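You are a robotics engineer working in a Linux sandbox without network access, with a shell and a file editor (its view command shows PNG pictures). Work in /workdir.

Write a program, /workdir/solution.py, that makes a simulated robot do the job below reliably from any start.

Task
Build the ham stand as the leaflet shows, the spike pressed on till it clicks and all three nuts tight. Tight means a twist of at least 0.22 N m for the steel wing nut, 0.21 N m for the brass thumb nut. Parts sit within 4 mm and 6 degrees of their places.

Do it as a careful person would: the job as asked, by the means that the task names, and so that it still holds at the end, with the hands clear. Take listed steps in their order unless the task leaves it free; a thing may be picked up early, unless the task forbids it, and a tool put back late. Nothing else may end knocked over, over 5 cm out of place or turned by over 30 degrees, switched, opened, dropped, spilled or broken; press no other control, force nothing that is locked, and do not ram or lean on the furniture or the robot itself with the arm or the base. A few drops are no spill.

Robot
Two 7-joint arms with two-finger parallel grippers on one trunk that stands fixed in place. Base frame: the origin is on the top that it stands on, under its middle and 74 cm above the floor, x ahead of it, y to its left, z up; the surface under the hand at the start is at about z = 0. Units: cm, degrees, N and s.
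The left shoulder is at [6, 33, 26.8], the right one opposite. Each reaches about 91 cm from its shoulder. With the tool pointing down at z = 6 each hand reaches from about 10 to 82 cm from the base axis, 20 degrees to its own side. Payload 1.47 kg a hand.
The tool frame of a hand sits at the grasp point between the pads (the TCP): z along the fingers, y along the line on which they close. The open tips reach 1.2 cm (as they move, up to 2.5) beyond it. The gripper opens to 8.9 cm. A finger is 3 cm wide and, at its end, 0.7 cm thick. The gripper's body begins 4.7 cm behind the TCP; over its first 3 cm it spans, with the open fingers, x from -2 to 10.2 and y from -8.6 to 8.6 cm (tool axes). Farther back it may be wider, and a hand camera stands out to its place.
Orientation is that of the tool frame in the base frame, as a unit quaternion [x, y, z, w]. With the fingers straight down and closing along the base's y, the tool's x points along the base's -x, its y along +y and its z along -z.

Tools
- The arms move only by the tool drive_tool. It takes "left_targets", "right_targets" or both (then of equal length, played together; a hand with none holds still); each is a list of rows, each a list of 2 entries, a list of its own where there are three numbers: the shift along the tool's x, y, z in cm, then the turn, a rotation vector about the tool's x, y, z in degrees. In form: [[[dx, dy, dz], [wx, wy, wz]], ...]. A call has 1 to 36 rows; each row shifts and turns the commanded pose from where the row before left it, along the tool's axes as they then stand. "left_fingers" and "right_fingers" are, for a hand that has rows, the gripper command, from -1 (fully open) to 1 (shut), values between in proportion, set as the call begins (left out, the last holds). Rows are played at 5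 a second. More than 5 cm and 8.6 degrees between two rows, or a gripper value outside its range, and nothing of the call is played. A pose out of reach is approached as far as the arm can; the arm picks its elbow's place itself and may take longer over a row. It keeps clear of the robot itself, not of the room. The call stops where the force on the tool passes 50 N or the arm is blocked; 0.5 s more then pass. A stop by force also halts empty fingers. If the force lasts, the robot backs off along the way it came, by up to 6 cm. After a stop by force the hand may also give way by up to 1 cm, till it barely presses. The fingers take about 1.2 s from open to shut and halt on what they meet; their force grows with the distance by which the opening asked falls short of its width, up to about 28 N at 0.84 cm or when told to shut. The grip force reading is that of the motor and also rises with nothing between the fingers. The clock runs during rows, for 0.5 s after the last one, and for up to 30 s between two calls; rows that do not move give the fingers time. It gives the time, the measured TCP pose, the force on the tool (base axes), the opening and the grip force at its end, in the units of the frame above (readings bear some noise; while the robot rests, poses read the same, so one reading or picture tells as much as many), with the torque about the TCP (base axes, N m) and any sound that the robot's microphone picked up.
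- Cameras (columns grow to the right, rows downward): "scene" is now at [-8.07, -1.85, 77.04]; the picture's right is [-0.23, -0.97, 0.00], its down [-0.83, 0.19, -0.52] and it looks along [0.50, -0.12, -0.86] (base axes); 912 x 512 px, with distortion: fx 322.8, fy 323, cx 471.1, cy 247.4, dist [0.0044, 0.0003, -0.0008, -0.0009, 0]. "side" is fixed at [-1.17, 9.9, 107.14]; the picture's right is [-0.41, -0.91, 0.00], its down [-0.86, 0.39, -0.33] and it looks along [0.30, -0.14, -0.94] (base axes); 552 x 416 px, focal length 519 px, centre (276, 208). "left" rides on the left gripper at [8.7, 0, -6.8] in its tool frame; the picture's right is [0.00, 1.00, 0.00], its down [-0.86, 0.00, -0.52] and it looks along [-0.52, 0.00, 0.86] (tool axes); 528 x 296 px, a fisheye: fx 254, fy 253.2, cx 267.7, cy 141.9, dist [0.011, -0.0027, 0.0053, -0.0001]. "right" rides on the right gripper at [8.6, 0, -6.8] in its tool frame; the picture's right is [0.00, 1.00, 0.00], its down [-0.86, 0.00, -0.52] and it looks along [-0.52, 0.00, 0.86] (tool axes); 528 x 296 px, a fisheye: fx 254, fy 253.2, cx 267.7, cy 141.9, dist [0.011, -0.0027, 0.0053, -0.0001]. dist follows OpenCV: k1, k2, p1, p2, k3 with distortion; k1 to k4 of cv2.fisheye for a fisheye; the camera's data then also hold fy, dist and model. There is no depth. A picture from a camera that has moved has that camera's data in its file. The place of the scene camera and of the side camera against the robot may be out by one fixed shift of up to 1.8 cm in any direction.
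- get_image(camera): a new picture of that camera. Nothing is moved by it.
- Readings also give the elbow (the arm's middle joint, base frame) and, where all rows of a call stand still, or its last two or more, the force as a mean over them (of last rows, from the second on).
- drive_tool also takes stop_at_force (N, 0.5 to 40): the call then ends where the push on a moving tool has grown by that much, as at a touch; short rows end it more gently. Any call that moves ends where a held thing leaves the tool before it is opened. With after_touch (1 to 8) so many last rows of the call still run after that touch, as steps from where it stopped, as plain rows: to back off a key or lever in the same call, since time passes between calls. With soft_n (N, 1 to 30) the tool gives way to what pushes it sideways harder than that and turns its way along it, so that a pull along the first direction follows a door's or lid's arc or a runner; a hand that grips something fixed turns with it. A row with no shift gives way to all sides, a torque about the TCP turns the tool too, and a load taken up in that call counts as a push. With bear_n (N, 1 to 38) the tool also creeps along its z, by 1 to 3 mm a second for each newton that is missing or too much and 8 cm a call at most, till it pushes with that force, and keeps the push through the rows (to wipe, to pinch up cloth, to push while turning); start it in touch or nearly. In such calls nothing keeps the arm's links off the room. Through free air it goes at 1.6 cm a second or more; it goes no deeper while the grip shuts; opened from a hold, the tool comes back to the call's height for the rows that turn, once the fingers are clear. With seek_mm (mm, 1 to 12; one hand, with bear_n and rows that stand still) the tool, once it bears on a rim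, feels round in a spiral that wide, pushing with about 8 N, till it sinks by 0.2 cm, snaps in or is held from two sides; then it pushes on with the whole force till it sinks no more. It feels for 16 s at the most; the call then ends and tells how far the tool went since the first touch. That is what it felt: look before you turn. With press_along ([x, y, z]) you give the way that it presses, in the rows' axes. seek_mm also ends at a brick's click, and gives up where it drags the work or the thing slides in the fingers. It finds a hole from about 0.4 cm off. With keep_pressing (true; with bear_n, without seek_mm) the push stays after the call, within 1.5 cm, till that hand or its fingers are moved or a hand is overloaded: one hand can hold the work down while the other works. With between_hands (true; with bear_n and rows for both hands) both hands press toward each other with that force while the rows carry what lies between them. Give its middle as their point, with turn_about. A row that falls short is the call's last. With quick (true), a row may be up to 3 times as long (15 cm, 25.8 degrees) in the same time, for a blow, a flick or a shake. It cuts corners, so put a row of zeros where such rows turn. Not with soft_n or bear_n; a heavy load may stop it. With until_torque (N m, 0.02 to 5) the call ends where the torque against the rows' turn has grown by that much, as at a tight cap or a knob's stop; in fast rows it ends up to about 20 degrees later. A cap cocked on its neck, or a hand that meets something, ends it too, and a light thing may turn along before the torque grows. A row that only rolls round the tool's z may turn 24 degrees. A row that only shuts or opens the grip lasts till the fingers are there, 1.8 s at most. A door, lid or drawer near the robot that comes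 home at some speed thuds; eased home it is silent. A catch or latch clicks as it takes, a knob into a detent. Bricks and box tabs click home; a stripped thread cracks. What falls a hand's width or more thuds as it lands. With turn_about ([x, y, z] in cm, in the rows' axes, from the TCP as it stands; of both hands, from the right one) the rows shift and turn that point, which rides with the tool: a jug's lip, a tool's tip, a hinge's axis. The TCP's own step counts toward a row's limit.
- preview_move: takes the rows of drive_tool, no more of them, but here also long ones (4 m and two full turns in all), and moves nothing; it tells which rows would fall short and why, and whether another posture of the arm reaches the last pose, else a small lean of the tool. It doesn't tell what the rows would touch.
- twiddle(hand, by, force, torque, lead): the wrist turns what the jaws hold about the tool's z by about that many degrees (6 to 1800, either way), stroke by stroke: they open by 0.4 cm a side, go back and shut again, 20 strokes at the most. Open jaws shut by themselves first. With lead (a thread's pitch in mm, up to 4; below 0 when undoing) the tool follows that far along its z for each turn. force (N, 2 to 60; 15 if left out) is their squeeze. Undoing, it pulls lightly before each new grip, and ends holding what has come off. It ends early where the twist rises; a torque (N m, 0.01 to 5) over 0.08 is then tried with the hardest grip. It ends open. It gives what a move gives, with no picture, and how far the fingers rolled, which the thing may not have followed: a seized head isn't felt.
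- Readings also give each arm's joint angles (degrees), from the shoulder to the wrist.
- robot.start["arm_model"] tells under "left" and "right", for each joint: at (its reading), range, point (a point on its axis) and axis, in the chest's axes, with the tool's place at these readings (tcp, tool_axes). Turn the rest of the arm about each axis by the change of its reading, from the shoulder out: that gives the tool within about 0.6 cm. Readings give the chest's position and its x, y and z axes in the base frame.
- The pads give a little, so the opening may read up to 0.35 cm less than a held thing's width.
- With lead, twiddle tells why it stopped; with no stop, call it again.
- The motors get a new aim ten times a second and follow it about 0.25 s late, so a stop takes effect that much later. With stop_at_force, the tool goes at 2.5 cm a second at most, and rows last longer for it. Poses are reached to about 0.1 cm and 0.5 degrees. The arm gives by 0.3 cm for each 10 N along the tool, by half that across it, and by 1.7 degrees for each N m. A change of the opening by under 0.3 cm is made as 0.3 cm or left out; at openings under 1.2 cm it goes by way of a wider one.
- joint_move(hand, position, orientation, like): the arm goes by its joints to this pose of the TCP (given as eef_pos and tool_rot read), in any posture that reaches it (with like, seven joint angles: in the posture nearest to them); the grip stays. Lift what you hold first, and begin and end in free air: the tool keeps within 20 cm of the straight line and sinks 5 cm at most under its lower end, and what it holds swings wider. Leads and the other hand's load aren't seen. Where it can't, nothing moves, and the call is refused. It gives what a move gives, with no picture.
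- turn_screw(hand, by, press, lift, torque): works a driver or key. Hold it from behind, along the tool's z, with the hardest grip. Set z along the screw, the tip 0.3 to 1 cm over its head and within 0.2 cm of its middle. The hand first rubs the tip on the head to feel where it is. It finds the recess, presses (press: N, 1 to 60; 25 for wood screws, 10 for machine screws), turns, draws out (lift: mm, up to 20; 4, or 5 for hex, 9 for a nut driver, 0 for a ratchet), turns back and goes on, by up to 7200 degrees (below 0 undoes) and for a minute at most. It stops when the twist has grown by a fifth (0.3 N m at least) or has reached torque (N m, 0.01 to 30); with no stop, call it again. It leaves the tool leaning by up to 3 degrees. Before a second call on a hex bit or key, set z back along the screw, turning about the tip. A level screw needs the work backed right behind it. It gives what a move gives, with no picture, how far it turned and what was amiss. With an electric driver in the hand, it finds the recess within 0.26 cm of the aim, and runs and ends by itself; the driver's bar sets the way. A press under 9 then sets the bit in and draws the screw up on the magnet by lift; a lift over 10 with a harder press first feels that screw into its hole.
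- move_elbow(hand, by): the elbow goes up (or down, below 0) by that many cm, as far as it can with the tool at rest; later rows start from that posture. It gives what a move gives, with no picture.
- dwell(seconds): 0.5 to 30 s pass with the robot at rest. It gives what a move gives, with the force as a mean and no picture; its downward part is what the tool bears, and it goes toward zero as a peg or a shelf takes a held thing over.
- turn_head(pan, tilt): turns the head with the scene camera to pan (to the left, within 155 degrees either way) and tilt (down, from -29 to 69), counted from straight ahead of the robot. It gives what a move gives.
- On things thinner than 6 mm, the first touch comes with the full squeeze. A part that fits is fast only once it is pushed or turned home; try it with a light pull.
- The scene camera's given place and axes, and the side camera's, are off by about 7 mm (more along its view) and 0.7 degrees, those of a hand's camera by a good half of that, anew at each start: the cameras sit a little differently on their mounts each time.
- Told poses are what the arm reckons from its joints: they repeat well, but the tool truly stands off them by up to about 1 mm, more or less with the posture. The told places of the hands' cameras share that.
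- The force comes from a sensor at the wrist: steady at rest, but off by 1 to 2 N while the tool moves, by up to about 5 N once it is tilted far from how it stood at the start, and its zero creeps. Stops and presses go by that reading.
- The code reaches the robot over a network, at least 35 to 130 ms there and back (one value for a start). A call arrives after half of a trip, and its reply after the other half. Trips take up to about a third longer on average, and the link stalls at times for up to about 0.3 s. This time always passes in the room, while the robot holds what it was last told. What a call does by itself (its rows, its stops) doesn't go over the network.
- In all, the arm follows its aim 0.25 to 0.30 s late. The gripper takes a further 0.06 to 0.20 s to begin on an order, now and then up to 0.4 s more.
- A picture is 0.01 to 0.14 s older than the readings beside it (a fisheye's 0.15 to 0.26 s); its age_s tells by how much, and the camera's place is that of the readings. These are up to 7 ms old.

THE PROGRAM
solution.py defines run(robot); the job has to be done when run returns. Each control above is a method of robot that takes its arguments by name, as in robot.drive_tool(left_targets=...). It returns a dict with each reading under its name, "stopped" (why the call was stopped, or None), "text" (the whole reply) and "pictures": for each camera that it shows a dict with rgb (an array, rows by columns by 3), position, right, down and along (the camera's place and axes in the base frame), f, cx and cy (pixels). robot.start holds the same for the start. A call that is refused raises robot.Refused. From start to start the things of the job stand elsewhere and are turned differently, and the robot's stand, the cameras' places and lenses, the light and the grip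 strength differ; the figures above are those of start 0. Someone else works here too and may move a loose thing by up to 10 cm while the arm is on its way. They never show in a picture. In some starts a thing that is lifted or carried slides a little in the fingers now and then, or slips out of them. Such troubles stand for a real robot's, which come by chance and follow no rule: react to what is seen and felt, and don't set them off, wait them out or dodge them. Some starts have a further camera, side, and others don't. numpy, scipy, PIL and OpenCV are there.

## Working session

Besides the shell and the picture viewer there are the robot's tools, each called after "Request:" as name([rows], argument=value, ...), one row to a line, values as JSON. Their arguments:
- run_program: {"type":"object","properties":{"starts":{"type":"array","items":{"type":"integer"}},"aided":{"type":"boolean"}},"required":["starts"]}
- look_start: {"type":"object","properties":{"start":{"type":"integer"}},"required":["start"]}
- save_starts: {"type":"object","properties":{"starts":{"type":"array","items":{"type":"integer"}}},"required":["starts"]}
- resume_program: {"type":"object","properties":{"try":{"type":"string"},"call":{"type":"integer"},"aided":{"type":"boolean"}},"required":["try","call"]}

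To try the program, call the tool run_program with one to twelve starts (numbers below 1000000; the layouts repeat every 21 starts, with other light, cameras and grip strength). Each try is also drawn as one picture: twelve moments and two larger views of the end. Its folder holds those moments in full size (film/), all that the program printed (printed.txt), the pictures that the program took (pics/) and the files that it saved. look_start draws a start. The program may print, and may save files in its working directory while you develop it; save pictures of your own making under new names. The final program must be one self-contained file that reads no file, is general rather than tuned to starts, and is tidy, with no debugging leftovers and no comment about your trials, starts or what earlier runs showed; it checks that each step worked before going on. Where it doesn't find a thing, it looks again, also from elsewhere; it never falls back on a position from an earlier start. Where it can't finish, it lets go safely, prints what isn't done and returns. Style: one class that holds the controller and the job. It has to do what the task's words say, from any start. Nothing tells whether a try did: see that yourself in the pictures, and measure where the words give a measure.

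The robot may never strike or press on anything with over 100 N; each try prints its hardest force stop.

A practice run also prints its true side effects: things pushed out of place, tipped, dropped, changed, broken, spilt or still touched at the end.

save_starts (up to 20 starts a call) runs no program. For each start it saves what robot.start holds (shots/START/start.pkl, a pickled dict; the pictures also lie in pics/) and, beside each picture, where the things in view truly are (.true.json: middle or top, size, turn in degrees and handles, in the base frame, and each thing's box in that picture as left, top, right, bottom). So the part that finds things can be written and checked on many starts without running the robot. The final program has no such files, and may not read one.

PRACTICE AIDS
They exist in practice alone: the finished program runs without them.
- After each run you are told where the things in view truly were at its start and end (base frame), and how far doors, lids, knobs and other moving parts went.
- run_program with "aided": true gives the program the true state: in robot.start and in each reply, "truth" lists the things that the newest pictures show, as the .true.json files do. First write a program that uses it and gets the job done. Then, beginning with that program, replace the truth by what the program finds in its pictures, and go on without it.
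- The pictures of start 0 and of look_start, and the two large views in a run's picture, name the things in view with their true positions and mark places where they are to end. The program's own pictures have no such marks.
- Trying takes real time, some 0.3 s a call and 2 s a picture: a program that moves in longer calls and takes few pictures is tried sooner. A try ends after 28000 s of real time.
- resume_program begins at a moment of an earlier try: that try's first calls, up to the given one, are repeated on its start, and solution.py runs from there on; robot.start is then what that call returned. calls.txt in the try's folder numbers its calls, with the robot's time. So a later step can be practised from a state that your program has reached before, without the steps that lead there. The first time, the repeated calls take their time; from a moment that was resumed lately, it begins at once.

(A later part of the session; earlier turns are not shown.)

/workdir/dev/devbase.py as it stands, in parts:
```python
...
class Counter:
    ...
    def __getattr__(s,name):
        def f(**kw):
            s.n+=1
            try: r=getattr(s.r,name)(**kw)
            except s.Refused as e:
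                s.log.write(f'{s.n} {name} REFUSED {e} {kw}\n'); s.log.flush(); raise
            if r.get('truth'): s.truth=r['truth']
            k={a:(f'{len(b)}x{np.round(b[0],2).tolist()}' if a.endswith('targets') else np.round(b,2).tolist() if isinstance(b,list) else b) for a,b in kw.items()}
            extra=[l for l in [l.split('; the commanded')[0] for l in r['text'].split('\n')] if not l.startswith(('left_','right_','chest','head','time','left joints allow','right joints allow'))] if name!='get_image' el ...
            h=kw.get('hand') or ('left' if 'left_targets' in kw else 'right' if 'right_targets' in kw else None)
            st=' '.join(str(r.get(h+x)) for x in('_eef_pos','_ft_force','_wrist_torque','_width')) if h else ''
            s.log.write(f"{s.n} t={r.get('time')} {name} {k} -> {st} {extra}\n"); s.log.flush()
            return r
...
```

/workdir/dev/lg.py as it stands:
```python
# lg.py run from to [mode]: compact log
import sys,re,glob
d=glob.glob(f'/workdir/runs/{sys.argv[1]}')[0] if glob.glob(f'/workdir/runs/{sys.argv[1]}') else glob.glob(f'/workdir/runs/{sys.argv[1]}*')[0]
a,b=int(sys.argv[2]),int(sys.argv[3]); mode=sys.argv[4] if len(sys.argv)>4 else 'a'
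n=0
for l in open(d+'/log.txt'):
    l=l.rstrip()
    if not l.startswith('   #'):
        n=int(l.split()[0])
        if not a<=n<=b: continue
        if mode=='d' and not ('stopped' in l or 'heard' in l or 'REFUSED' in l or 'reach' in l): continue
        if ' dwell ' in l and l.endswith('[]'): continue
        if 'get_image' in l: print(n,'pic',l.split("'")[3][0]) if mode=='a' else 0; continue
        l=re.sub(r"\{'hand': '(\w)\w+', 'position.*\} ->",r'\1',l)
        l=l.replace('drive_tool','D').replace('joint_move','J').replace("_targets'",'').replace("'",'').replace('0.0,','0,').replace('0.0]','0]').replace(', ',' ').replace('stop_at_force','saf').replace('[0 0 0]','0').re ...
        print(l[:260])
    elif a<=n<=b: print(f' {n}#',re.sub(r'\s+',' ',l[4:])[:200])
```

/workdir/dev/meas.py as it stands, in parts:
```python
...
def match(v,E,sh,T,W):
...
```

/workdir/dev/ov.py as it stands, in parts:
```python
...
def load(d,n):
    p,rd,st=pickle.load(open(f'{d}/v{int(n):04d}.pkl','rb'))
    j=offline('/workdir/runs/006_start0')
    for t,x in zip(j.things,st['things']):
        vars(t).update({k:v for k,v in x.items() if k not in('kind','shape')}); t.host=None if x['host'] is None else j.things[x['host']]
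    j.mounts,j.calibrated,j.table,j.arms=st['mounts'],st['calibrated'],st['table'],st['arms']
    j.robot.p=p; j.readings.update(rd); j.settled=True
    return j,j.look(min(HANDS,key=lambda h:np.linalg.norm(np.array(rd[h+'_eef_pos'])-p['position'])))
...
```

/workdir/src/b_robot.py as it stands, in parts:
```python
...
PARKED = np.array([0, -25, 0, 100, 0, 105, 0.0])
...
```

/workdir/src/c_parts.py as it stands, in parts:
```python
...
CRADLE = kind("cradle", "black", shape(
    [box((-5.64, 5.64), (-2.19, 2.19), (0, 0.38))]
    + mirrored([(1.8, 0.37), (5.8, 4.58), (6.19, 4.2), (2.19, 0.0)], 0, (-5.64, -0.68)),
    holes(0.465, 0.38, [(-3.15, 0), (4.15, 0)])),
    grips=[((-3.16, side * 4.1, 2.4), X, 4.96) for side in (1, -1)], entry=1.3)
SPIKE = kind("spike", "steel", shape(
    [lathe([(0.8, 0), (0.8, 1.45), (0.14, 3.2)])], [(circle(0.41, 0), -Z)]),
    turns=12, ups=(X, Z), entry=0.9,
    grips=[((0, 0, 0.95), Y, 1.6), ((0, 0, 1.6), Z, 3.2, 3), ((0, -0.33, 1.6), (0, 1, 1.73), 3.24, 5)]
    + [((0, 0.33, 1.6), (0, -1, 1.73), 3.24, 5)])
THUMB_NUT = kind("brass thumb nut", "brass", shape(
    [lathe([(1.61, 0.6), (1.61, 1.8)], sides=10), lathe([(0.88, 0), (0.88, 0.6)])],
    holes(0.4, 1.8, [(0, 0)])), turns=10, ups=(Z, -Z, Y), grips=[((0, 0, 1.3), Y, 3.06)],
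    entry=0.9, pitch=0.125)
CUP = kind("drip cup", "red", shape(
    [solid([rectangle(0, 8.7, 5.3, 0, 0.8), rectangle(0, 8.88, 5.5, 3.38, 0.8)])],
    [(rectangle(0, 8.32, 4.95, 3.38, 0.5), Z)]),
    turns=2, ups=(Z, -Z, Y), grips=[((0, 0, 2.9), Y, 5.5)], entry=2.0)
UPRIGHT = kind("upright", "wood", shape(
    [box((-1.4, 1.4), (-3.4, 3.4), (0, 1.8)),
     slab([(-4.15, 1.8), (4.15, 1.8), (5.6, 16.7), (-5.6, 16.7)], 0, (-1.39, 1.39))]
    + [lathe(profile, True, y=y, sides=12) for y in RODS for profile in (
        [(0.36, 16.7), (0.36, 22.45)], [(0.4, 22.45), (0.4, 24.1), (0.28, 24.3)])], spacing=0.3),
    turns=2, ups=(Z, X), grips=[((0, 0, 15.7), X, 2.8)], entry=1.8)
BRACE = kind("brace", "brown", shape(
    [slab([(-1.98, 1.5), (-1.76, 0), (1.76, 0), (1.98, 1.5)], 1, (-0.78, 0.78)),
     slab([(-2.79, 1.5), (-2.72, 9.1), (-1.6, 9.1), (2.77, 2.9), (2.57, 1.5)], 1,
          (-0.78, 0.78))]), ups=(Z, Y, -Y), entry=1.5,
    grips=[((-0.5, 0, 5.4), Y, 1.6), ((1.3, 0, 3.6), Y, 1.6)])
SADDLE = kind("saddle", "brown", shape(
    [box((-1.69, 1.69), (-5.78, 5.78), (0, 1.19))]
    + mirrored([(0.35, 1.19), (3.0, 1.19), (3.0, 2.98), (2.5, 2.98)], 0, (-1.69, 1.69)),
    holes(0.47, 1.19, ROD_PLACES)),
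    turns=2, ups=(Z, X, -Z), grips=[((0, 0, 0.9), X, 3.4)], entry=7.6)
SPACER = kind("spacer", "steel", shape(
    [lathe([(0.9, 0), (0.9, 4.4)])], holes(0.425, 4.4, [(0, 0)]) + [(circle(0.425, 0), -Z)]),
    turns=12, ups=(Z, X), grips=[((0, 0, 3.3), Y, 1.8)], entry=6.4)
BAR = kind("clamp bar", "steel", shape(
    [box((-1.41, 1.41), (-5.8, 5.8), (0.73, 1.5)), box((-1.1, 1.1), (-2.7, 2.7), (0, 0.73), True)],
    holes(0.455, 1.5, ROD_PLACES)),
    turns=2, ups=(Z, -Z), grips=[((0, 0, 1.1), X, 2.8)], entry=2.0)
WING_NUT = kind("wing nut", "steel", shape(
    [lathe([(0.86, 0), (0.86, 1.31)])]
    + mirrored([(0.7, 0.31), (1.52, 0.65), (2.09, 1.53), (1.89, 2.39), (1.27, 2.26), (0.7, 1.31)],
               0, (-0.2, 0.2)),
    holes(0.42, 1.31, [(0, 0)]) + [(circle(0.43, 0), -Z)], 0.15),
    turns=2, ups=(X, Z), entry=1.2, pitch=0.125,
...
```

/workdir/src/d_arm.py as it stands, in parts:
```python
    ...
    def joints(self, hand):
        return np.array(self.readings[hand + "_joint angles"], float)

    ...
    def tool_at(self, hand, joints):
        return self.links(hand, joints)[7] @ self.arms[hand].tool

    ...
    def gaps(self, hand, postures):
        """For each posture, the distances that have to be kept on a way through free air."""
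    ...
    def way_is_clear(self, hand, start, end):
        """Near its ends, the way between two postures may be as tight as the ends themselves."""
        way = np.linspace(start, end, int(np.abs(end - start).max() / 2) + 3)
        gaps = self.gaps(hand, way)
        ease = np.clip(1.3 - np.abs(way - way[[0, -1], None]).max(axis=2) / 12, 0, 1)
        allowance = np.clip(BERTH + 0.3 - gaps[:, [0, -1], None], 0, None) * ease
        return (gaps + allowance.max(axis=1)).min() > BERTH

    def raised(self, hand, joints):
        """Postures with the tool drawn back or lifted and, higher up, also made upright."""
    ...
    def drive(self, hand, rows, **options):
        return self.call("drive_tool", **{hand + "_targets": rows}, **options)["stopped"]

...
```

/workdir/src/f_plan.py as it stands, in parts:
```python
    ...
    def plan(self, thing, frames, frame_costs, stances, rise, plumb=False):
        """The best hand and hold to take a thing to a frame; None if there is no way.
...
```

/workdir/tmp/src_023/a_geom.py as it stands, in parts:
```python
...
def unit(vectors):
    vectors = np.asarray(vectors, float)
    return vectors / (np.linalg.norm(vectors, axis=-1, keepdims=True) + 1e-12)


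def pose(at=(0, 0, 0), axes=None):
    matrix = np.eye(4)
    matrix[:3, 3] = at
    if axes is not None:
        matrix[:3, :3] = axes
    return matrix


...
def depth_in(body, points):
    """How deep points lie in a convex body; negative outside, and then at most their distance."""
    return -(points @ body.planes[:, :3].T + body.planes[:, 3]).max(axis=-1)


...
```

```bash
cd /workdir; grep -h -B9 -A1 "# catch" runs/025_start9/log.txt runs/025_start11/log.txt runs/025_start2/log.txt | grep "aimed\|sunk\|catch\|until_torque\|0.05" | sed -e "s/drive_tool//; s/_targets//; s/'//g; s/\[0.0, 0.0, 0.0\]/0/g" | cut -c1-230
```

```text
197 t=271.2  {left: 1x[[-0.09, -0.1, 0.5], [-0.0, -0.0, -0.0]], stop_at_force: 8} -> [25.2, -4.44, 7.67] [0.3, 0.4, -0.7] [-0.05, 0.04, -0.01] 2.95 []
   # aimed [0.01 0.08 1.23] [ 0.27 -0.14  0.33] F[ 0.3  0.2 -0.8]
   # sunk [-0.07  0.05  0.78] [ 0.16 -0.03  0.33] F[-0.1  0.6 -1.5]
200 t=281.8  {left: 36x[0, [0.04, 0.0, 5.0]], until_torque: 0.3, turn_about: [0.02, 0.06, 2.74]} -> [25.35, -4.52, 6.96] [0.5, 4.9, -0.7] [-0.1, -0.01, 0.03] 2.95 []
202 t=284.0  {left: 11x[[-0.0, -0.0, -0.05], 0], stop_at_force: 3} -> [25.35, -4.53, 6.96] [0.0, 3.8, 0.7] [-0.04, 0.06, 0.03] 2.95 [stopped in row 3 (left hand): the force on the tool changed by as much as was asked]
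   # catch None -0.8 [0.  3.6 0.7] 4.223845928957879
653 t=972.7  {right: 1x[[0.1, 0.1, 0.3], [-0.0, 0.0, -0.0]], stop_at_force: 8} -> [21.85, -26.2, 28.7] [-0.4, -0.2, -0.2] [0.02, -0.05, 0.0] 1.68 []
   # aimed [-0.03  0.08  1.49] [ 0.32 -0.01 -0.14] F[-0.4 -0.2 -0.2]
   # sunk [-0.02  0.03  1.  ] [ 0.32 -0.01 -0.14] F[-0.9 -0.4 -0.1]
655 t=983.1  {right: 36x[0, [-0.01, 0.0, 5.0]], until_torque: 0.3, turn_about: [-0.04, 0.02, 2.81]} -> [21.86, -26.26, 28.19] [-0.6, -0.1, 0.0] [0.01, -0.09, 0.0] 1.68 []
657 t=986.9  {right: 11x[[0.0, -0.0, -0.05], 0], stop_at_force: 3} -> [21.89, -26.27, 28.78] [-0.5, 0.0, -0.3] [-0.01, -0.08, 0.0] 1.68 []
   # catch None -0.1 [-0.6 -0.1 -0.5] 25.967749433080197
   # aimed [-0.02 -0.04  2.55] [0.26 0.36 0.06] F[-1.1 -0.4  0.4]
   # sunk [ 0.01 -0.15  2.52] [-0.48 -0.03  0.14] F[-1.1 -0.6  0.3]
1109 t=1635.2  {right: 36x[0, [0.02, -0.06, 5.0]], until_torque: 0.3, turn_about: [0.18, 0.05, 2.73]} -> [21.75, -25.85, 29.66] [-1.5, -0.6, 0.4] [0.02, -0.19, 0.04] 1.68 []
1111 t=1639.1  {right: 11x[[0.0, 0.0, -0.05], 0], stop_at_force: 3} -> [21.76, -25.86, 30.17] [-1.0, -0.2, -0.2] [0.03, -0.15, 0.0] 1.68 []
   # catch None 0.2 [-1.  -0.4 -0.3] 27.511037043258632
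328 t=451.2  {left: 1x[[0.14, 0.03, 0.4], [-0.0, -0.0, 0.0]], stop_at_force: 8} -> [28.82, 15.31, 7.8] [-0.3, 0.6, -0.8] [-0.09, -0.05, -0.01] 2.95 []
329 t=452.1  {left: 1x[[-0.09, 0.05, 0.3], [-0.0, -0.0, 0.0]], stop_at_force: 8} -> [28.87, 15.23, 7.5] [-0.4, 0.3, -0.8] [-0.04, -0.07, -0.01] 2.95 []
   # aimed [0.03 0.08 1.24] [-0.3  -0.07  0.05] F[-0.4  0.3 -0.8]
   # sunk [0.04 0.   0.75] [-0.4  -0.13  0.05] F[ 0.6 -0.2 -3.1]
331 t=461.8  {left: 36x[0, [-0.03, -0.01, 5.0]], until_torque: 0.3, turn_about: [-0.08, 0.09, 2.78]} -> [28.78, 15.16, 6.94] [-4.3, 3.5, -0.6] [0.15, -0.04, 0.01] 2.95 []
333 t=463.9  {left: 11x[[0.0, 0.0, -0.05], 0], stop_at_force: 3} -> [28.77, 15.17, 6.94] [-1.7, 3.3, 0.2] [0.19, 0.03, 0.02] 2.95 [stopped in row 2 (left hand): the force on the tool changed by as much as was asked]
   # catch None -0.5 [-4.8  4.8  2.2] 4.16508375902224
921 t=1340.2  {left: 1x[[-0.0, -0.1, 0.3], [-0.0, 0.0, 0.0]], stop_at_force: 8} -> [24.14, -6.25, 28.79] [0.1, 0.0, -0.5] [-0.02, 0.03, -0.05] 1.69 []
   # aimed [-0.07 -0.01  1.57] [-0.18 -0.27 -0.11] F[ 0.1  0.  -0.5]
   # sunk [-0.06 -0.02  1.06] [-0.18 -0.27 -0.11] F[0.3 0.2 0. ]
923 t=1350.5  {left: 36x[0, [-0.03, 0.0, 5.0]], until_torque: 0.3, turn_about: [-0.09, 0.04, 2.89]} -> [24.03, -6.35, 28.25] [0.4, -0.1, -0.9] [0.0, 0.07, -0.04] 1.69 []
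925 t=1354.4  {left: 11x[[0.0, -0.0, -0.05], 0], stop_at_force: 3} -> [24.04, -6.38, 28.82] [0.1, -0.1, -0.9] [-0.01, 0.04, -0.04] 1.69 []
   # catch None -0.9 [ 0.2  0.1 -1. ] 25.916857764622
228 t=325.9  {right: 1x[[0.05, 0.09, 0.3], [0.0, 0.0, -0.0]], stop_at_force: 8} -> [26.07, -15.59, 7.5] [0.4, -0.1, -0.5] [0.02, 0.05, 0.0] 2.97 []
   # aimed [-0.04  0.09  1.24] [ 0.01 -0.3   0.04] F[ 0.4 -0.1 -0.5]
   # sunk [ 0.03 -0.03  0.76] [-0.11 -0.27  0.04] F[ 0.7  0.5 -3. ]
230 t=335.7  {right: 36x[0, [-0.04, -0.02, 5.0]], until_torque: 0.3, turn_about: [-0.05, 0.08, 2.76]} -> [26.01, -15.65, 6.95] [-2.7, -5.6, 0.7] [0.2, 0.2, -0.01] 2.97 []
232 t=337.9  {right: 11x[[0.0, 0.0, -0.05], 0], stop_at_force: 3} -> [26.01, -15.65, 6.95] [-4.2, -3.0, 2.2] [0.04, 0.05, 0.03] 2.97 [stopped in row 2 (right hand): the force on the tool changed by as much as was asked]
   # catch None 0.5 [-3.5 -5.1  2.9] 4.18983021675526
   # aimed [-0.02  0.06  1.44] [-0.14  0.07  0.11] F[ 0.3  0.6 -0.1]
   # sunk [-0.03  0.    0.81] [-0.14  0.07  0.11] F[-0.8  1.   0.3]
648 t=1004.6  {right: 36x[0, [0.04, 0.01, 5.0]], until_torque: 0.3, turn_about: [0.0, 0.09, 2.81]} -> [21.6, -37.24, 28.05] [-1.1, 0.9, 0.0] [-0.1, -0.01, 0.01] 1.68 []
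650 t=1007.2  {right: 11x[[-0.0, 0.0, -0.05], 0], stop_at_force: 3} -> [21.61, -37.26, 28.05] [-1.0, 1.0, -0.3] [-0.12, -0.06, 0.02] 1.68 [stopped in row 4 (right hand): the force on the tool changed by as much as was asked]
   # catch None -0.2 [-0.8  0.7 -0.1] 25.24334015133014
   # aimed [0.04 0.02 1.58] [-0.1   0.17 -0.1 ] F[-0.2  0.5  0.4]
790 t=1274.8  {right: 13x[[-0.0, -0.0, 0.08], 0], stop_at_force: 3} -> [30.09, -37.73, 27.95] [0.2, 0.7, 0.6] [-0.07, 0.05, 0.0] 1.68 [stopped in row 10 (right hand): the force on the tool changed by as much as was asked]
   # sunk [0.05 0.01 0.88] [-0.1   0.17 -0.1 ] F[0.2 0.7 0.6]
791 t=1282.7  {right: 36x[0, [-0.07, -0.03, 5.0]], until_torque: 0.3, turn_about: [0.25, 0.07, 2.74]} -> [30.3, -37.11, 27.87] [-1.2, 0.9, -3.6] [-0.08, 0.04, -0.01] 1.68 []
793 t=1285.4  {right: 11x[[0.0, 0.0, -0.05], 0], stop_at_force: 3} -> [30.26, -37.1, 27.87] [-1.2, 1.0, -1.2] [-0.09, 0.06, 0.0] 1.68 [stopped in row 5 (right hand): the force on the tool changed by as much as was asked]
   # catch None -2.8 [-1.1  1.   0.1] 25.14502283113142
```

```bash
cd /workdir/dev; cat > t17.py <<'EOF'
from off import *
np.set_printoptions(precision=2,suppress=True,linewidth=170)
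rng=np.random.default_rng(0)
for k in (CRADLE,SPIKE,THUMB_NUT,CUP,UPRIGHT,BRACE,SADDLE,SPACER,BAR,WING_NUT):
    m=k.shape; P=rng.uniform(m.corners.min(0),m.corners.max(0),(200000,3))
    w=np.zeros(len(P))
    for b in m.solids: w=np.maximum(w,(depth_in(b,P)>0)*((11 if k is UPRIGHT else .15) if b.odd else 1))
    if k is CUP: w*=~((abs(P[:,0])<4.15)&(abs(P[:,1])<2.47)&(P[:,2]>.28))
    if k in(SPIKE,): w*=~((np.hypot(P[:,0],P[:,1])<.41)&(P[:,2]<1))
    c=(P*w[:,None]).sum(0)/w.sum()
    H=ConvexHull(m.corners); N=H.equations[:,:3]; h=-(H.equations[:,3]+N@c)
    # steepest descent of COM height from random directions
    D=unit(rng.normal(size=(3000,3))); V=m.corners-c
    for it in range(1500):
        s=V[(D@V.T).argmax(1)]; g=s-D*(s*D).sum(1,keepdims=True); D=unit(D-unit(g)*0.02*(1-it/1500))
    f=(D@N.T).argmax(1); U=-N[f]
    if k.round or k is THUMB_NUT: U=np.c_[np.hypot(U[:,0],U[:,1]),0*U[:,0],U[:,2]]
    elif len(k.symmetries)==2: U=U*np.where((U[:,:1].round(2)<0)|((U[:,:1].round(2)==0)&(U[:,1:2]<0)),[-1,-1,1],1)
    u,i,n=np.unique(U.round(2)+0.0,axis=0,return_index=True,return_counts=True)
    print(k.name,'com',c,' | '.join(f"{U[a].round(3)} h{h[f[a]]:.1f} {b/30:.0f}%" for a,b in sorted(zip(i,n),key=lambda x:-x[1]) if b>15))
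EOF
python3 t17.py; cd ..; grep -h -A3 "plan upright" runs/025_start2/log.txt | head -1; python3 dev/lg.py 025_start2 345 375 a | cut -c1-150 | grep -A6 gripped | head -20
```

```text
cradle com [-1.94 -0.02  1.51] [0. 0. 1.] h1.5 54% | [ 0.  0. -1.] h3.1 18% | [-0.55 -0.   -0.83] h3.3 16% | [ 1. -0.  0.] h3.7 12%
spike com [-0.   -0.    1.22] [ 1. -0. -0.] h0.8 54% | [ 0.94  0.   -0.35] h0.8 38% | [ 0. -0.  1.] h1.2 8%
brass thumb nut com [0.   0.   1.08] [ 1. -0. -0.] h1.5 36% | [ 0.  0. -1.] h0.7 29% | [ 0. -0.  1.] h1.1 16% | [0.67 0.   0.75] h1.4 8% | [ 0.66 -0.    0.76] h1.4 8% | [0.68 0.   0.73] h1.4 3%
drip cup com [-0.01 -0.01  1.22] [0. 0. 1.] h1.2 33% | [0.   1.   0.03] h2.7 31% | [ 0.  0. -1.] h2.2 25% | [ 1.   -0.    0.03] h4.4 11%
upright com [-0.    0.   10.44] [ 1.  0. -0.] h1.4 83% | [0.   0.99 0.1 ] h5.0 15% | [0. 0. 1.] h10.4 2%
brace com [-0.52  0.    3.85] [-0.  1.  0.] h0.8 39% | [-0. -1. -0.] h0.8 35% | [-0.82 -0.   -0.58] h2.1 12% | [ 1.   -0.   -0.01] h2.2 12% | [-0. -0.  1.] h3.9 3%
saddle com [-0.   -0.01  0.97] [ 1. -0.  0.] h1.7 40% | [0. 0. 1.] h1.0 33% | [-0. -0. -1.] h2.0 25% | [-0.  1.  0.] h5.8 2%
spacer com [-0.   0.   2.2] [ 1. -0.  0.] h0.9 93% | [ 0. -0.  1.] h2.2 4% | [ 0.  0. -1.] h2.2 4%
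clamp bar com [-0.   -0.01  1.08] [ 0.  0. -1.] h0.4 40% | [-0. -0.  1.] h1.1 28% | [1. 0. 0.] h1.4 17% | [ 0.92 -0.    0.39] h1.4 14% | [-0.  1. -0.] h5.8 1%
wing nut com [-0.   -0.    0.89] [ 0.95  0.32 -0.  ] h0.9 21% | [-0. -0.  1.] h0.9 20% | [ 0.95 -0.32 -0.  ] h0.9 20% | [ 0.85 -0.   -0.52] h1.0 17% | [0.99 0.13 0.  ] h0.9 9% | [ 0.99 -0.13 -0.  ] h0.9 8% | [ 0.  0. -1.] h1.5 3% | [0.28 0.66 0.69] h1.2 2% | [ 0.28 -0.66  0.69] h1.2 1%
   # plan upright right True 1.2 2.8 [ 25.7  -37.33   1.28]
 365#  gripped 2.81 2.8 28.0 [0.7 0.3 0. ]
366 t=589.4 D {right: 6x[[0 0 -0.83] 0]} -> [47.25 -54.71 21.64] [0.2 0.1 -4.0] [-0.04 0.04 0] 2.81 []
368 pic r
 368#  held upright 0.89 [0.9 1. ] [ 0.11 0.03 -0.1 ] [0.03 0.19 0.08]
369 t=592.0 J r [47.22 -54.62 31.63] [0.1 0.3 -4.0] [-0.06 0.03 0.01] 2.81 []
370 t=594.2 J r [25.65 -37.28 22.25] [0.3 0.1 -3.5] [-0.01 0.04 0.01] 2.81 []
371 t=None preview_move {right: 3x[[0 0.04 1.43] [0 0 -0]]} -> None None None None [every row is in reach]
```

```bash
cd /workdir/dev; cat > t16.py <<'EOF'
from ov import *
np.set_printoptions(precision=1,suppress=True,linewidth=170)
for s,n in eval(sys.argv[1]):
    j,v=load(f'/workdir/runs/025_start{s}',n)
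    th=next((t for t in j.things if t.hand),None)
    h=th.hand; a,b=j.joints(h),th.plan.end
    R=j.raised(h,b); hi=np.r_[b[0]+b[2],PARKED[1:6],b[6]]
    print(s,n,'goal',j.tool_at(h,b)[0,:3,3],'hi',j.gaps(h,hi[None]).T, 'upright',j.things[6].pose[:3,3])
    for q in R: 
        w=j.gaps(h,np.linspace(q,hi,40)).min(1); w2=j.gaps(h,np.linspace(b,q,30)).min(1)
        print('  ',q.round(0),j.tool_at(h,q)[0,:3,3].round(0),int(j.way_is_clear(h,b,q)),w2[[0,1,3]],int(j.way_is_clear(h,q,hi)),w[[0,1,3]])
EOF
python3 t16.py "[(9,874)]"
```

```text
9 874 goal [ 37.2 -52.8   8.3] hi [[10.5  2.7 44.2  4.  44.9  4.  44.2]] upright [ 26.1 -26.    1.2]
   [-126.   40.   60.  140.   38.   54. -141.] [ 37. -53.   8.] 1 [10.5  4.4  4. ] 0 [10.5  2.1  4. ]
   [-151.  -40.   60.  149.   58.  129. -163.] [ 27. -46.  24.] 1 [8.8 4.4 4. ] 0 [8.8 2.1 4. ]
   [-149.  -37.   60.  124.   77.  135. -132.] [ 37. -53.  38.] 1 [10.5  4.4  4. ] 0 [10.5  2.1  4. ]
   [-140.   41.   60.  124.   22.   78. -132.] [ 27. -63.  14.] 1 [10.5  4.4  4. ] 0 [10.5  2.1  4. ]
   [-136.   39.   60.  131.   28.   69. -136.] [ 31. -59.  12.] 1 [10.5  4.4  4. ] 0 [10.5  2.1  4. ]
   [-132.   38.   60.  136.   33.   62. -138.] [ 34. -56.  10.] 1 [10.5  4.4  4. ] 0 [10.5  2.1  4. ]
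   [-129.   -6.   60.  137.   62.   96. -140.] [ 37. -53.  24.] 1 [10.5  4.4  4. ] 0 [10.5  2.1  4. ]
   [-129.   -5.   60.  137.   62.   95. -141.] [ 37. -53.  24.] 1 [10.5  4.4  4. ] 0 [10.5  2.1  4. ]
   [-126.    9.   60.  139.   56.   80. -143.] [ 37. -53.  18.] 1 [10.5  4.3  4. ] 0 [10.5  2.1  4. ]
   [-125.   24.   60.  140.   49.   67. -144.] [ 37. -53.  13.] 1 [10.5  4.2  4. ] 0 [10.5  2.1  4. ]
   [-122.    2.   60.   93.   67.  104.  -99.] [ 46. -58.  52.] 1 [10.5  3.9  4. ] 0 [10.5  2.1  4. ]
   [-120.    4.   60.  111.   63.   94. -116.] [ 46. -58.  38.] 1 [10.5  3.7  4. ] 0 [10.5  2.1  4. ]
   [-115.   21.   60.  121.   53.   74. -127.] [ 46. -58.  24.] 1 [10.5  3.1  4. ] 0 [10.5  2.1  4. ]
```

```bash
cd /workdir; grep -l "seek_mm" dev/*.py tmp/src_023/* runs/*/log.txt runs/*/printed.txt 2>/dev/null | head; grep -h "seek_mm" runs/*/log.txt | cut -c1-420 | head -5; echo; python3 - <<'EOF'
import glob,re,collections
# first-try success per kind
st=collections.defaultdict(list)
for d in sorted(glob.glob('/workdir/runs/025_start*')):
    k=None;n=0
    for l in open(d+'/log.txt'):
        m=re.match(r'   # plan (.*) (left|right) True',l)
        if m:
            if k and n: st[k].append(n)
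            k=m.group(1);n=0
        if l.startswith('   # sunk'): n+=1
    if k and n: st[k].append(n)
for k,v in st.items(): print(k,v)
EOF
```

```text
runs/020_start12/log.txt
runs/020_start13/log.txt
runs/020_start18/log.txt
runs/020_start2/log.txt
runs/020_start7/log.txt
runs/020_start9/log.txt
runs/020_start12/printed.txt
runs/020_start13/printed.txt
runs/020_start18/printed.txt
runs/020_start2/printed.txt
126 t=172.4 drive_tool {'left_targets': '2x[[0, 0, 0], [0, 0, 0]]', 'bear_n': 10, 'seek_mm': 3, 'press_along': [0.0, -0.01, 1.0]} -> [17.69, 11.74, 6.48] [-0.1, 0.2, 1.4] [0.03, 0.03, -0.01] 1.57 ["left joints allow a turn about the tool's z of: [120.0, -230.0]", 'the left tool went since the first touch: [-0.21, -0.03, -0.01]', 'stopped in row 2 (left hand): it sank and bears again, or is held from two sides; the co
101 t=133.1 drive_tool {'right_targets': '2x[[0, 0, 0], [0, 0, 0]]', 'bear_n': 10, 'seek_mm': 3, 'press_along': [0.0, 0.0, 1.0]} -> [28.1, -38.6, 19.25] [-5.1, -1.7, 9.7] [-0.02, 0.16, -0.11] 2.81 ["right joints allow a turn about the tool's z of: [260.0, -230.0]", 'the right tool went since the first touch: [0.14, 0.02, -0.04]']
160 t=214.1 drive_tool {'right_targets': '2x[[0, 0, 0], [0, 0, 0]]', 'bear_n': 10, 'seek_mm': 3, 'press_along': [0.41, -0.01, 0.91]} -> [27.09, -41.77, 9.14] [0.0, 0.5, 0.4] [0.02, -0.02, -0.01] 1.6 ["right joints allow a turn about the tool's z of: [150.0, -280.0]", 'the right tool went since the first touch: [-0.2, -0.46, 0.06]', 'stopped in row 2 (right hand): it sank and bears again, or is held from two sides; th
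124 t=164.5 drive_tool {'right_targets': '2x[[0, 0, 0], [0, 0, 0]]', 'bear_n': 10, 'seek_mm': 3, 'press_along': [-0.01, 0.0, 1.0]} -> [26.12, -8.32, 6.48] [2.4, -0.5, 0.2] [-0.03, -0.09, 0.0] 1.55 ["right joints allow a turn about the tool's z of: [130.0, -270.0]", 'the right tool went since the first touch: [0.14, -0.03, -0.01]', 'stopped in row 2 (right hand): it sank and bears again, or is held from two sides; the
129 t=179.1 drive_tool {'right_targets': '2x[[0, 0, 0], [0, 0, 0]]', 'bear_n': 10, 'seek_mm': 3, 'press_along': [0.37, 0.0, 0.93]} -> [26.81, -8.72, 7.8] [2.9, -0.4, 3.7] [-0.14, -0.04, -0.03] 1.6 ["right joints allow a turn about the tool's z of: [190.0, -150.0]", 'the right tool went since the first touch: [-0.39, 0.03, -0.07]']

cradle [1, 1, 1, 1, 1, 1, 1, 1, 1, 1, 1, 1]
spike [1, 1, 1, 1, 1, 1, 1, 8, 1, 1, 1]
brass thumb nut [1, 1, 1, 1, 1, 1, 1, 1, 1, 1]
drip cup [1, 1, 1, 1, 1, 1, 1, 1, 1, 1]
upright [1, 1, 1, 1, 1, 1, 1, 1, 1, 1]
brace [1, 1, 1, 1, 1, 1, 1, 1, 1, 2, 1, 1, 1, 1]
saddle [1, 1, 1, 1, 1]
spacer [1, 1, 2, 6, 1, 2, 1, 2, 1, 2, 1]
clamp bar [1, 1, 2, 1]
wing nut [1, 1, 1, 1, 1]
```

```bash
cd /workdir/dev; cat t15.py; grep -n -A28 "plan drip cup" ../runs/025_start3/log.txt | grep -v dwell | grep "#\|get_image" | cut -c1-130 | head -30
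```

```text
# replay of holds with the present regauge and check_host; errors against truth in tool axes
from ov import *
cv2.setNumThreads(1)
KS=[BOARD,LEAFLET]+[s[0] for s in STEPS]; R={}; U={}
for a in sys.argv[1:]:
  for d in sorted(glob.glob('/workdir/runs/'+a)):
    F=sorted(glob.glob(d+'/v*.pkl')); last=None; prev=None; cnt=0
    for f in F:
        p,rd,st=pickle.load(open(f,'rb')); k=[i for i,t in enumerate(st['things']) if t['hand']]; n=int(f[-8:-4])
        if not k: last=None; prev=n; continue
        k=k[0]
        if last==k and cnt>7: continue
        j,v=load(d,n); th=j.things[k]
        if v.hand!=th.hand: continue
        if last!=k:
            j0,v0=load(d,prev); t0=j0.things[k]; j0.confirm(t0,v0,RESTING)
            g=[l for l in open(d+'/log.txt') if l.startswith(f'{n-3} ')][0].split('-> ')[1].split(']')[0][1:]
            T=pose(eval(g),v.tool[:3,:3]); e=inverse(T)@t0.pose@th.plan.tool
            anchor=shift(e[0,3],0,e[2,3])@turn(Y,turn_between(np.eye(4),e)[1])@inverse(th.plan.tool); last=k; cnt=0
            if np.linalg.norm(e[:3,3])>.6: anchor=th.grip
        cnt+=1; th.anchor=th.grip=anchor; j.look=lambda h:v; j.regauge(th); moved=th.anchor is not anchor; anchor=th.anchor
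        c=carry(v.tool@th.grip,th.shape.middle[None])[0]; tr=[u for u in st['truth'] or [] if TN.get(u['name']) is th.kind]
        if not tr: continue
        u=min(tr,key=lambda u:np.linalg.norm(c-u['centre'])); ax=np.c_[np.cross(v.tool[:3,1],-Z),v.tool[:3,1],-Z]; e=(c-u['centre'])@ax
        R.setdefault(th.kind.name,[]).append(e)
        if moved or not th.sure or np.abs(e).max()>.25: print(d[-7:],n,th.kind.name,'moved'*moved,'UNSURE'*(not th.sure),e.round(2),'swing',turn_between(inverse(th.plan.tool),th.grip).round(0))
        if k>8 and j.things[6].done and np.linalg.norm((v.tool-j.things[6].pose)[:2,3])<9 and v.tool[2,3]>24:
            try: j.check_host(j.things[6],v)
            except RuntimeError as x: print(d[-7:],n,x); continue
            tu=[u for u in st['truth'] if u['name']=='wooden upright']
            if tu:
                y=RODS[np.argmin([np.linalg.norm(carry(j.things[6].pose,np.array([[0,y,24]]))[0]-c) for y in RODS])]*(th.kind in(SPACER,WING_NUT))
                yaw=[u for u in st['truth'] if u['name']=='ham stand board']
                eu=(carry(j.things[6].pose,np.array([[0,0,24.]]))[0]-np.r_[tu[0]['centre'][:2],25.3])@ax
                U.setdefault(th.kind.name,[]).append(eu-e)
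for D in (R,U):
  for k,r in D.items(): r=np.array(r); print(f'{k:16s}{len(r):3d}',np.median(r,0).round(2),r.std(0).round(2),end=' |')
  print()
420:   # plan drip cup left True 5.1 5.5 [20.96  2.16  1.1 ]
427-318 t=None get_image {'camera': 'left'} ->  
428-   # confirm drip cup 0.63 [0.95 1.  ] [ 0.08 -0.11  0.02] [0.01 0.48 1.35]
431-321 t=None get_image {'camera': 'left'} ->  
432-   # confirm drip cup 0.53 [0.96 1.  ] [ 0.03 -0.03  0.05] [-0.02  0.   -0.01]
435-   # gripped 5.47 5.5 17.8 [0.4 0.2 0. ]
438-326 t=None get_image {'camera': 'left'} ->  
439-   # held drip cup 0.46 [0.96 0.99] [-0.04  0.05  0.08] [-0.24 -0.53 -0.18]
445-332 t=None get_image {'camera': 'left'} ->  
446-   # held drip cup 0.43 [0.92 0.99] [ 0.16  0.01 -0.06] [-0.19  1.01 -0.32]
447-   # confirm board 0.98 [1.   0.15] [ 0.09 -0.06  0.04] [ 0.03 -0.01  0.  ]
```

```bash
cd /workdir/dev; python3 ov.py a.png 2 2.4 "(40,296,110,420)" 1 025_start3 321 326; python3 ov.py b.png 2 2.4 "(40,296,110,420)" 0 025_start3 321 326; python3 -c "
import cv2,numpy as np
cv2.imwrite('../tmp/a.png',np.vstack([cv2.imread('../tmp/a.png'),cv2.imread('../tmp/b.png')]))"
```

```text
(no output)
```

View /workdir/tmp/a.png

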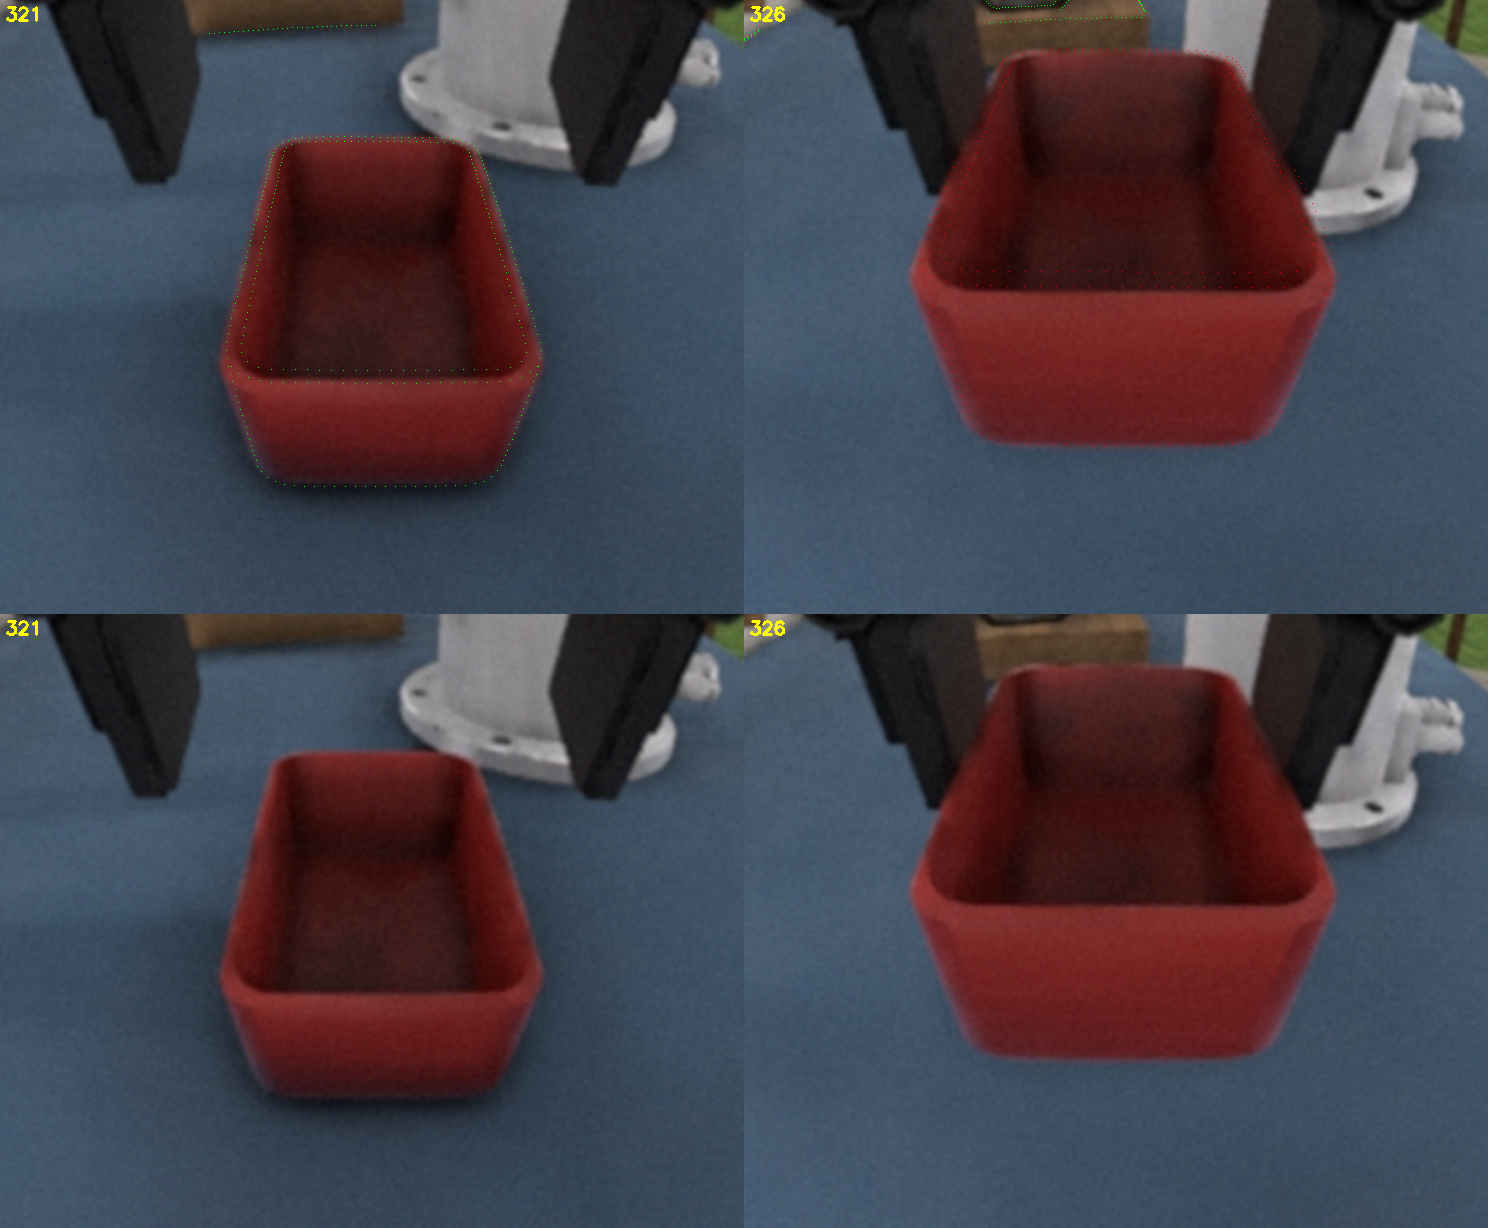

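```bash
cd /workdir; python3 - <<'EOF'
import glob,re,collections
st=collections.defaultdict(list)
for d in sorted(glob.glob('/workdir/runs/025_start*')):
    L=open(d+'/log.txt').read().split('\n')
    for i,l in enumerate(L):
        if '[cp done' in l:
            p=L[i-1] if 'NOT' not in L[i-1] else L[i-2]
            m=re.match(r'   # confirm (\D+) (\S+) \[(.*?)\] \[(.*?)\] \[(.*?)\]',p)
            if m:
                a=[float(x) for x in m.group(4).split()]; r=[float(x) for x in m.group(5).split()]
                st[m.group(1)].append(f"{d.split('start')[1]}:{m.group(2)[1:]}/{float(m.group(3).split()[0]):.1f}/{a[2]:+.1f}/{max(abs(r[0]),abs(r[1])):.0f}")
for k,v in st.items(): print(k,' '.join(v))
EOF
python3 dev/lg.py 025_start2 60 110 a | grep -A2 gripped | cut -c1-120 | head -4
```

```text
cradle 0:.88/0.9/+0.0/0 1:.87/0.9/-0.1/0 10:.89/0.9/+0.0/0 11:.86/0.9/+0.0/0 2:.88/0.9/+0.0/0 3:.81/0.9/-0.0/0 4:.88/0.9/+0.0/0 5:.88/0.9/+0.0/0 6:.90/0.9/+0.0/0 7:.85/0.9/+0.0/0 8:.85/0.9/+0.0/0 9:.89/0.9/+0.0/0
spike 0:.89/1.0/+0.0/0 1:.95/0.9/+0.0/0 10:.77/1.0/+0.0/0 11:.78/1.0/+0.0/0 2:.80/1.0/+0.0/0 3:.76/1.0/+0.0/0 4:.95/1.0/+0.0/0 6:.78/1.0/-0.0/0 7:.81/1.0/-0.0/0 9:.90/1.0/+0.0/0
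drip cup 0:.78/0.9/+0.1/0 1:.76/1.0/-0.1/2 10:.62/0.9/+0.0/1 11:.81/0.9/+0.0/0 2:.81/0.9/+0.0/0 3:.32/0.8/+0.1/0 4:.81/0.9/+0.0/0 6:.87/0.9/+0.0/0 7:.79/0.9/+0.0/0 9:.72/0.9/+0.0/0
upright 0:.77/0.6/+0.0/0 1:.61/0.6/-0.0/0 10:.78/0.5/+0.0/0 11:.70/0.5/+0.0/0 2:.84/0.6/-0.1/0 3:.70/0.7/+0.0/0 4:.86/0.6/-0.0/0 6:.87/0.6/-0.0/0 7:.82/0.6/-0.0/0 9:.79/0.6/-0.0/0
brace 0:.84/0.8/-0.0/0 0:.84/0.8/-0.1/0 1:.78/0.8/-0.0/0 1:.53/0.6/-0.0/0 10:.75/0.8/-0.0/0 11:.65/0.8/-0.0/0 11:.56/0.7/-0.0/0 2:.85/0.8/-0.0/0 2:.58/0.7/-0.0/0 3:.56/0.8/-0.0/0 6:.82/0.8/+0.0/0 7:.85/0.9/-0.0/0 9:.69/0.8/-0.0/0 9:.54/0.7/+0.0/0
saddle 0:.78/0.9/+0.0/0 1:.77/0.8/+0.0/0 11:.76/0.8/+0.0/0 2:.83/0.8/+0.1/0 9:.74/0.9/-0.0/0
spacer 0:.80/0.5/+0.0/0 0:.92/0.7/+0.0/0 1:.62/0.8/+0.0/0 11:.95/0.9/+0.0/0 11:.72/0.7/+0.0/0 2:.90/0.2/+0.0/1 2:.93/0.5/+0.0/0 9:.85/-0.2/-0.0/0 9:.77/0.8/+0.0/0
clamp bar 0:.92/0.8/-0.0/0 11:.93/0.9/+0.0/0 2:.91/0.7/-0.0/0 9:.88/0.8/-0.0/0
 87#  gripped 5.02 4.96 27.1 [ 0.6 0. -0.4]
88 t=129.9 D {left: 6x[[0 0 -0.83] 0]} -> [31.56 2.64 8.21] [-0.2 -0.1 -2.2] [-0.07 -0.03 0] 5.02 []
90 pic l
```

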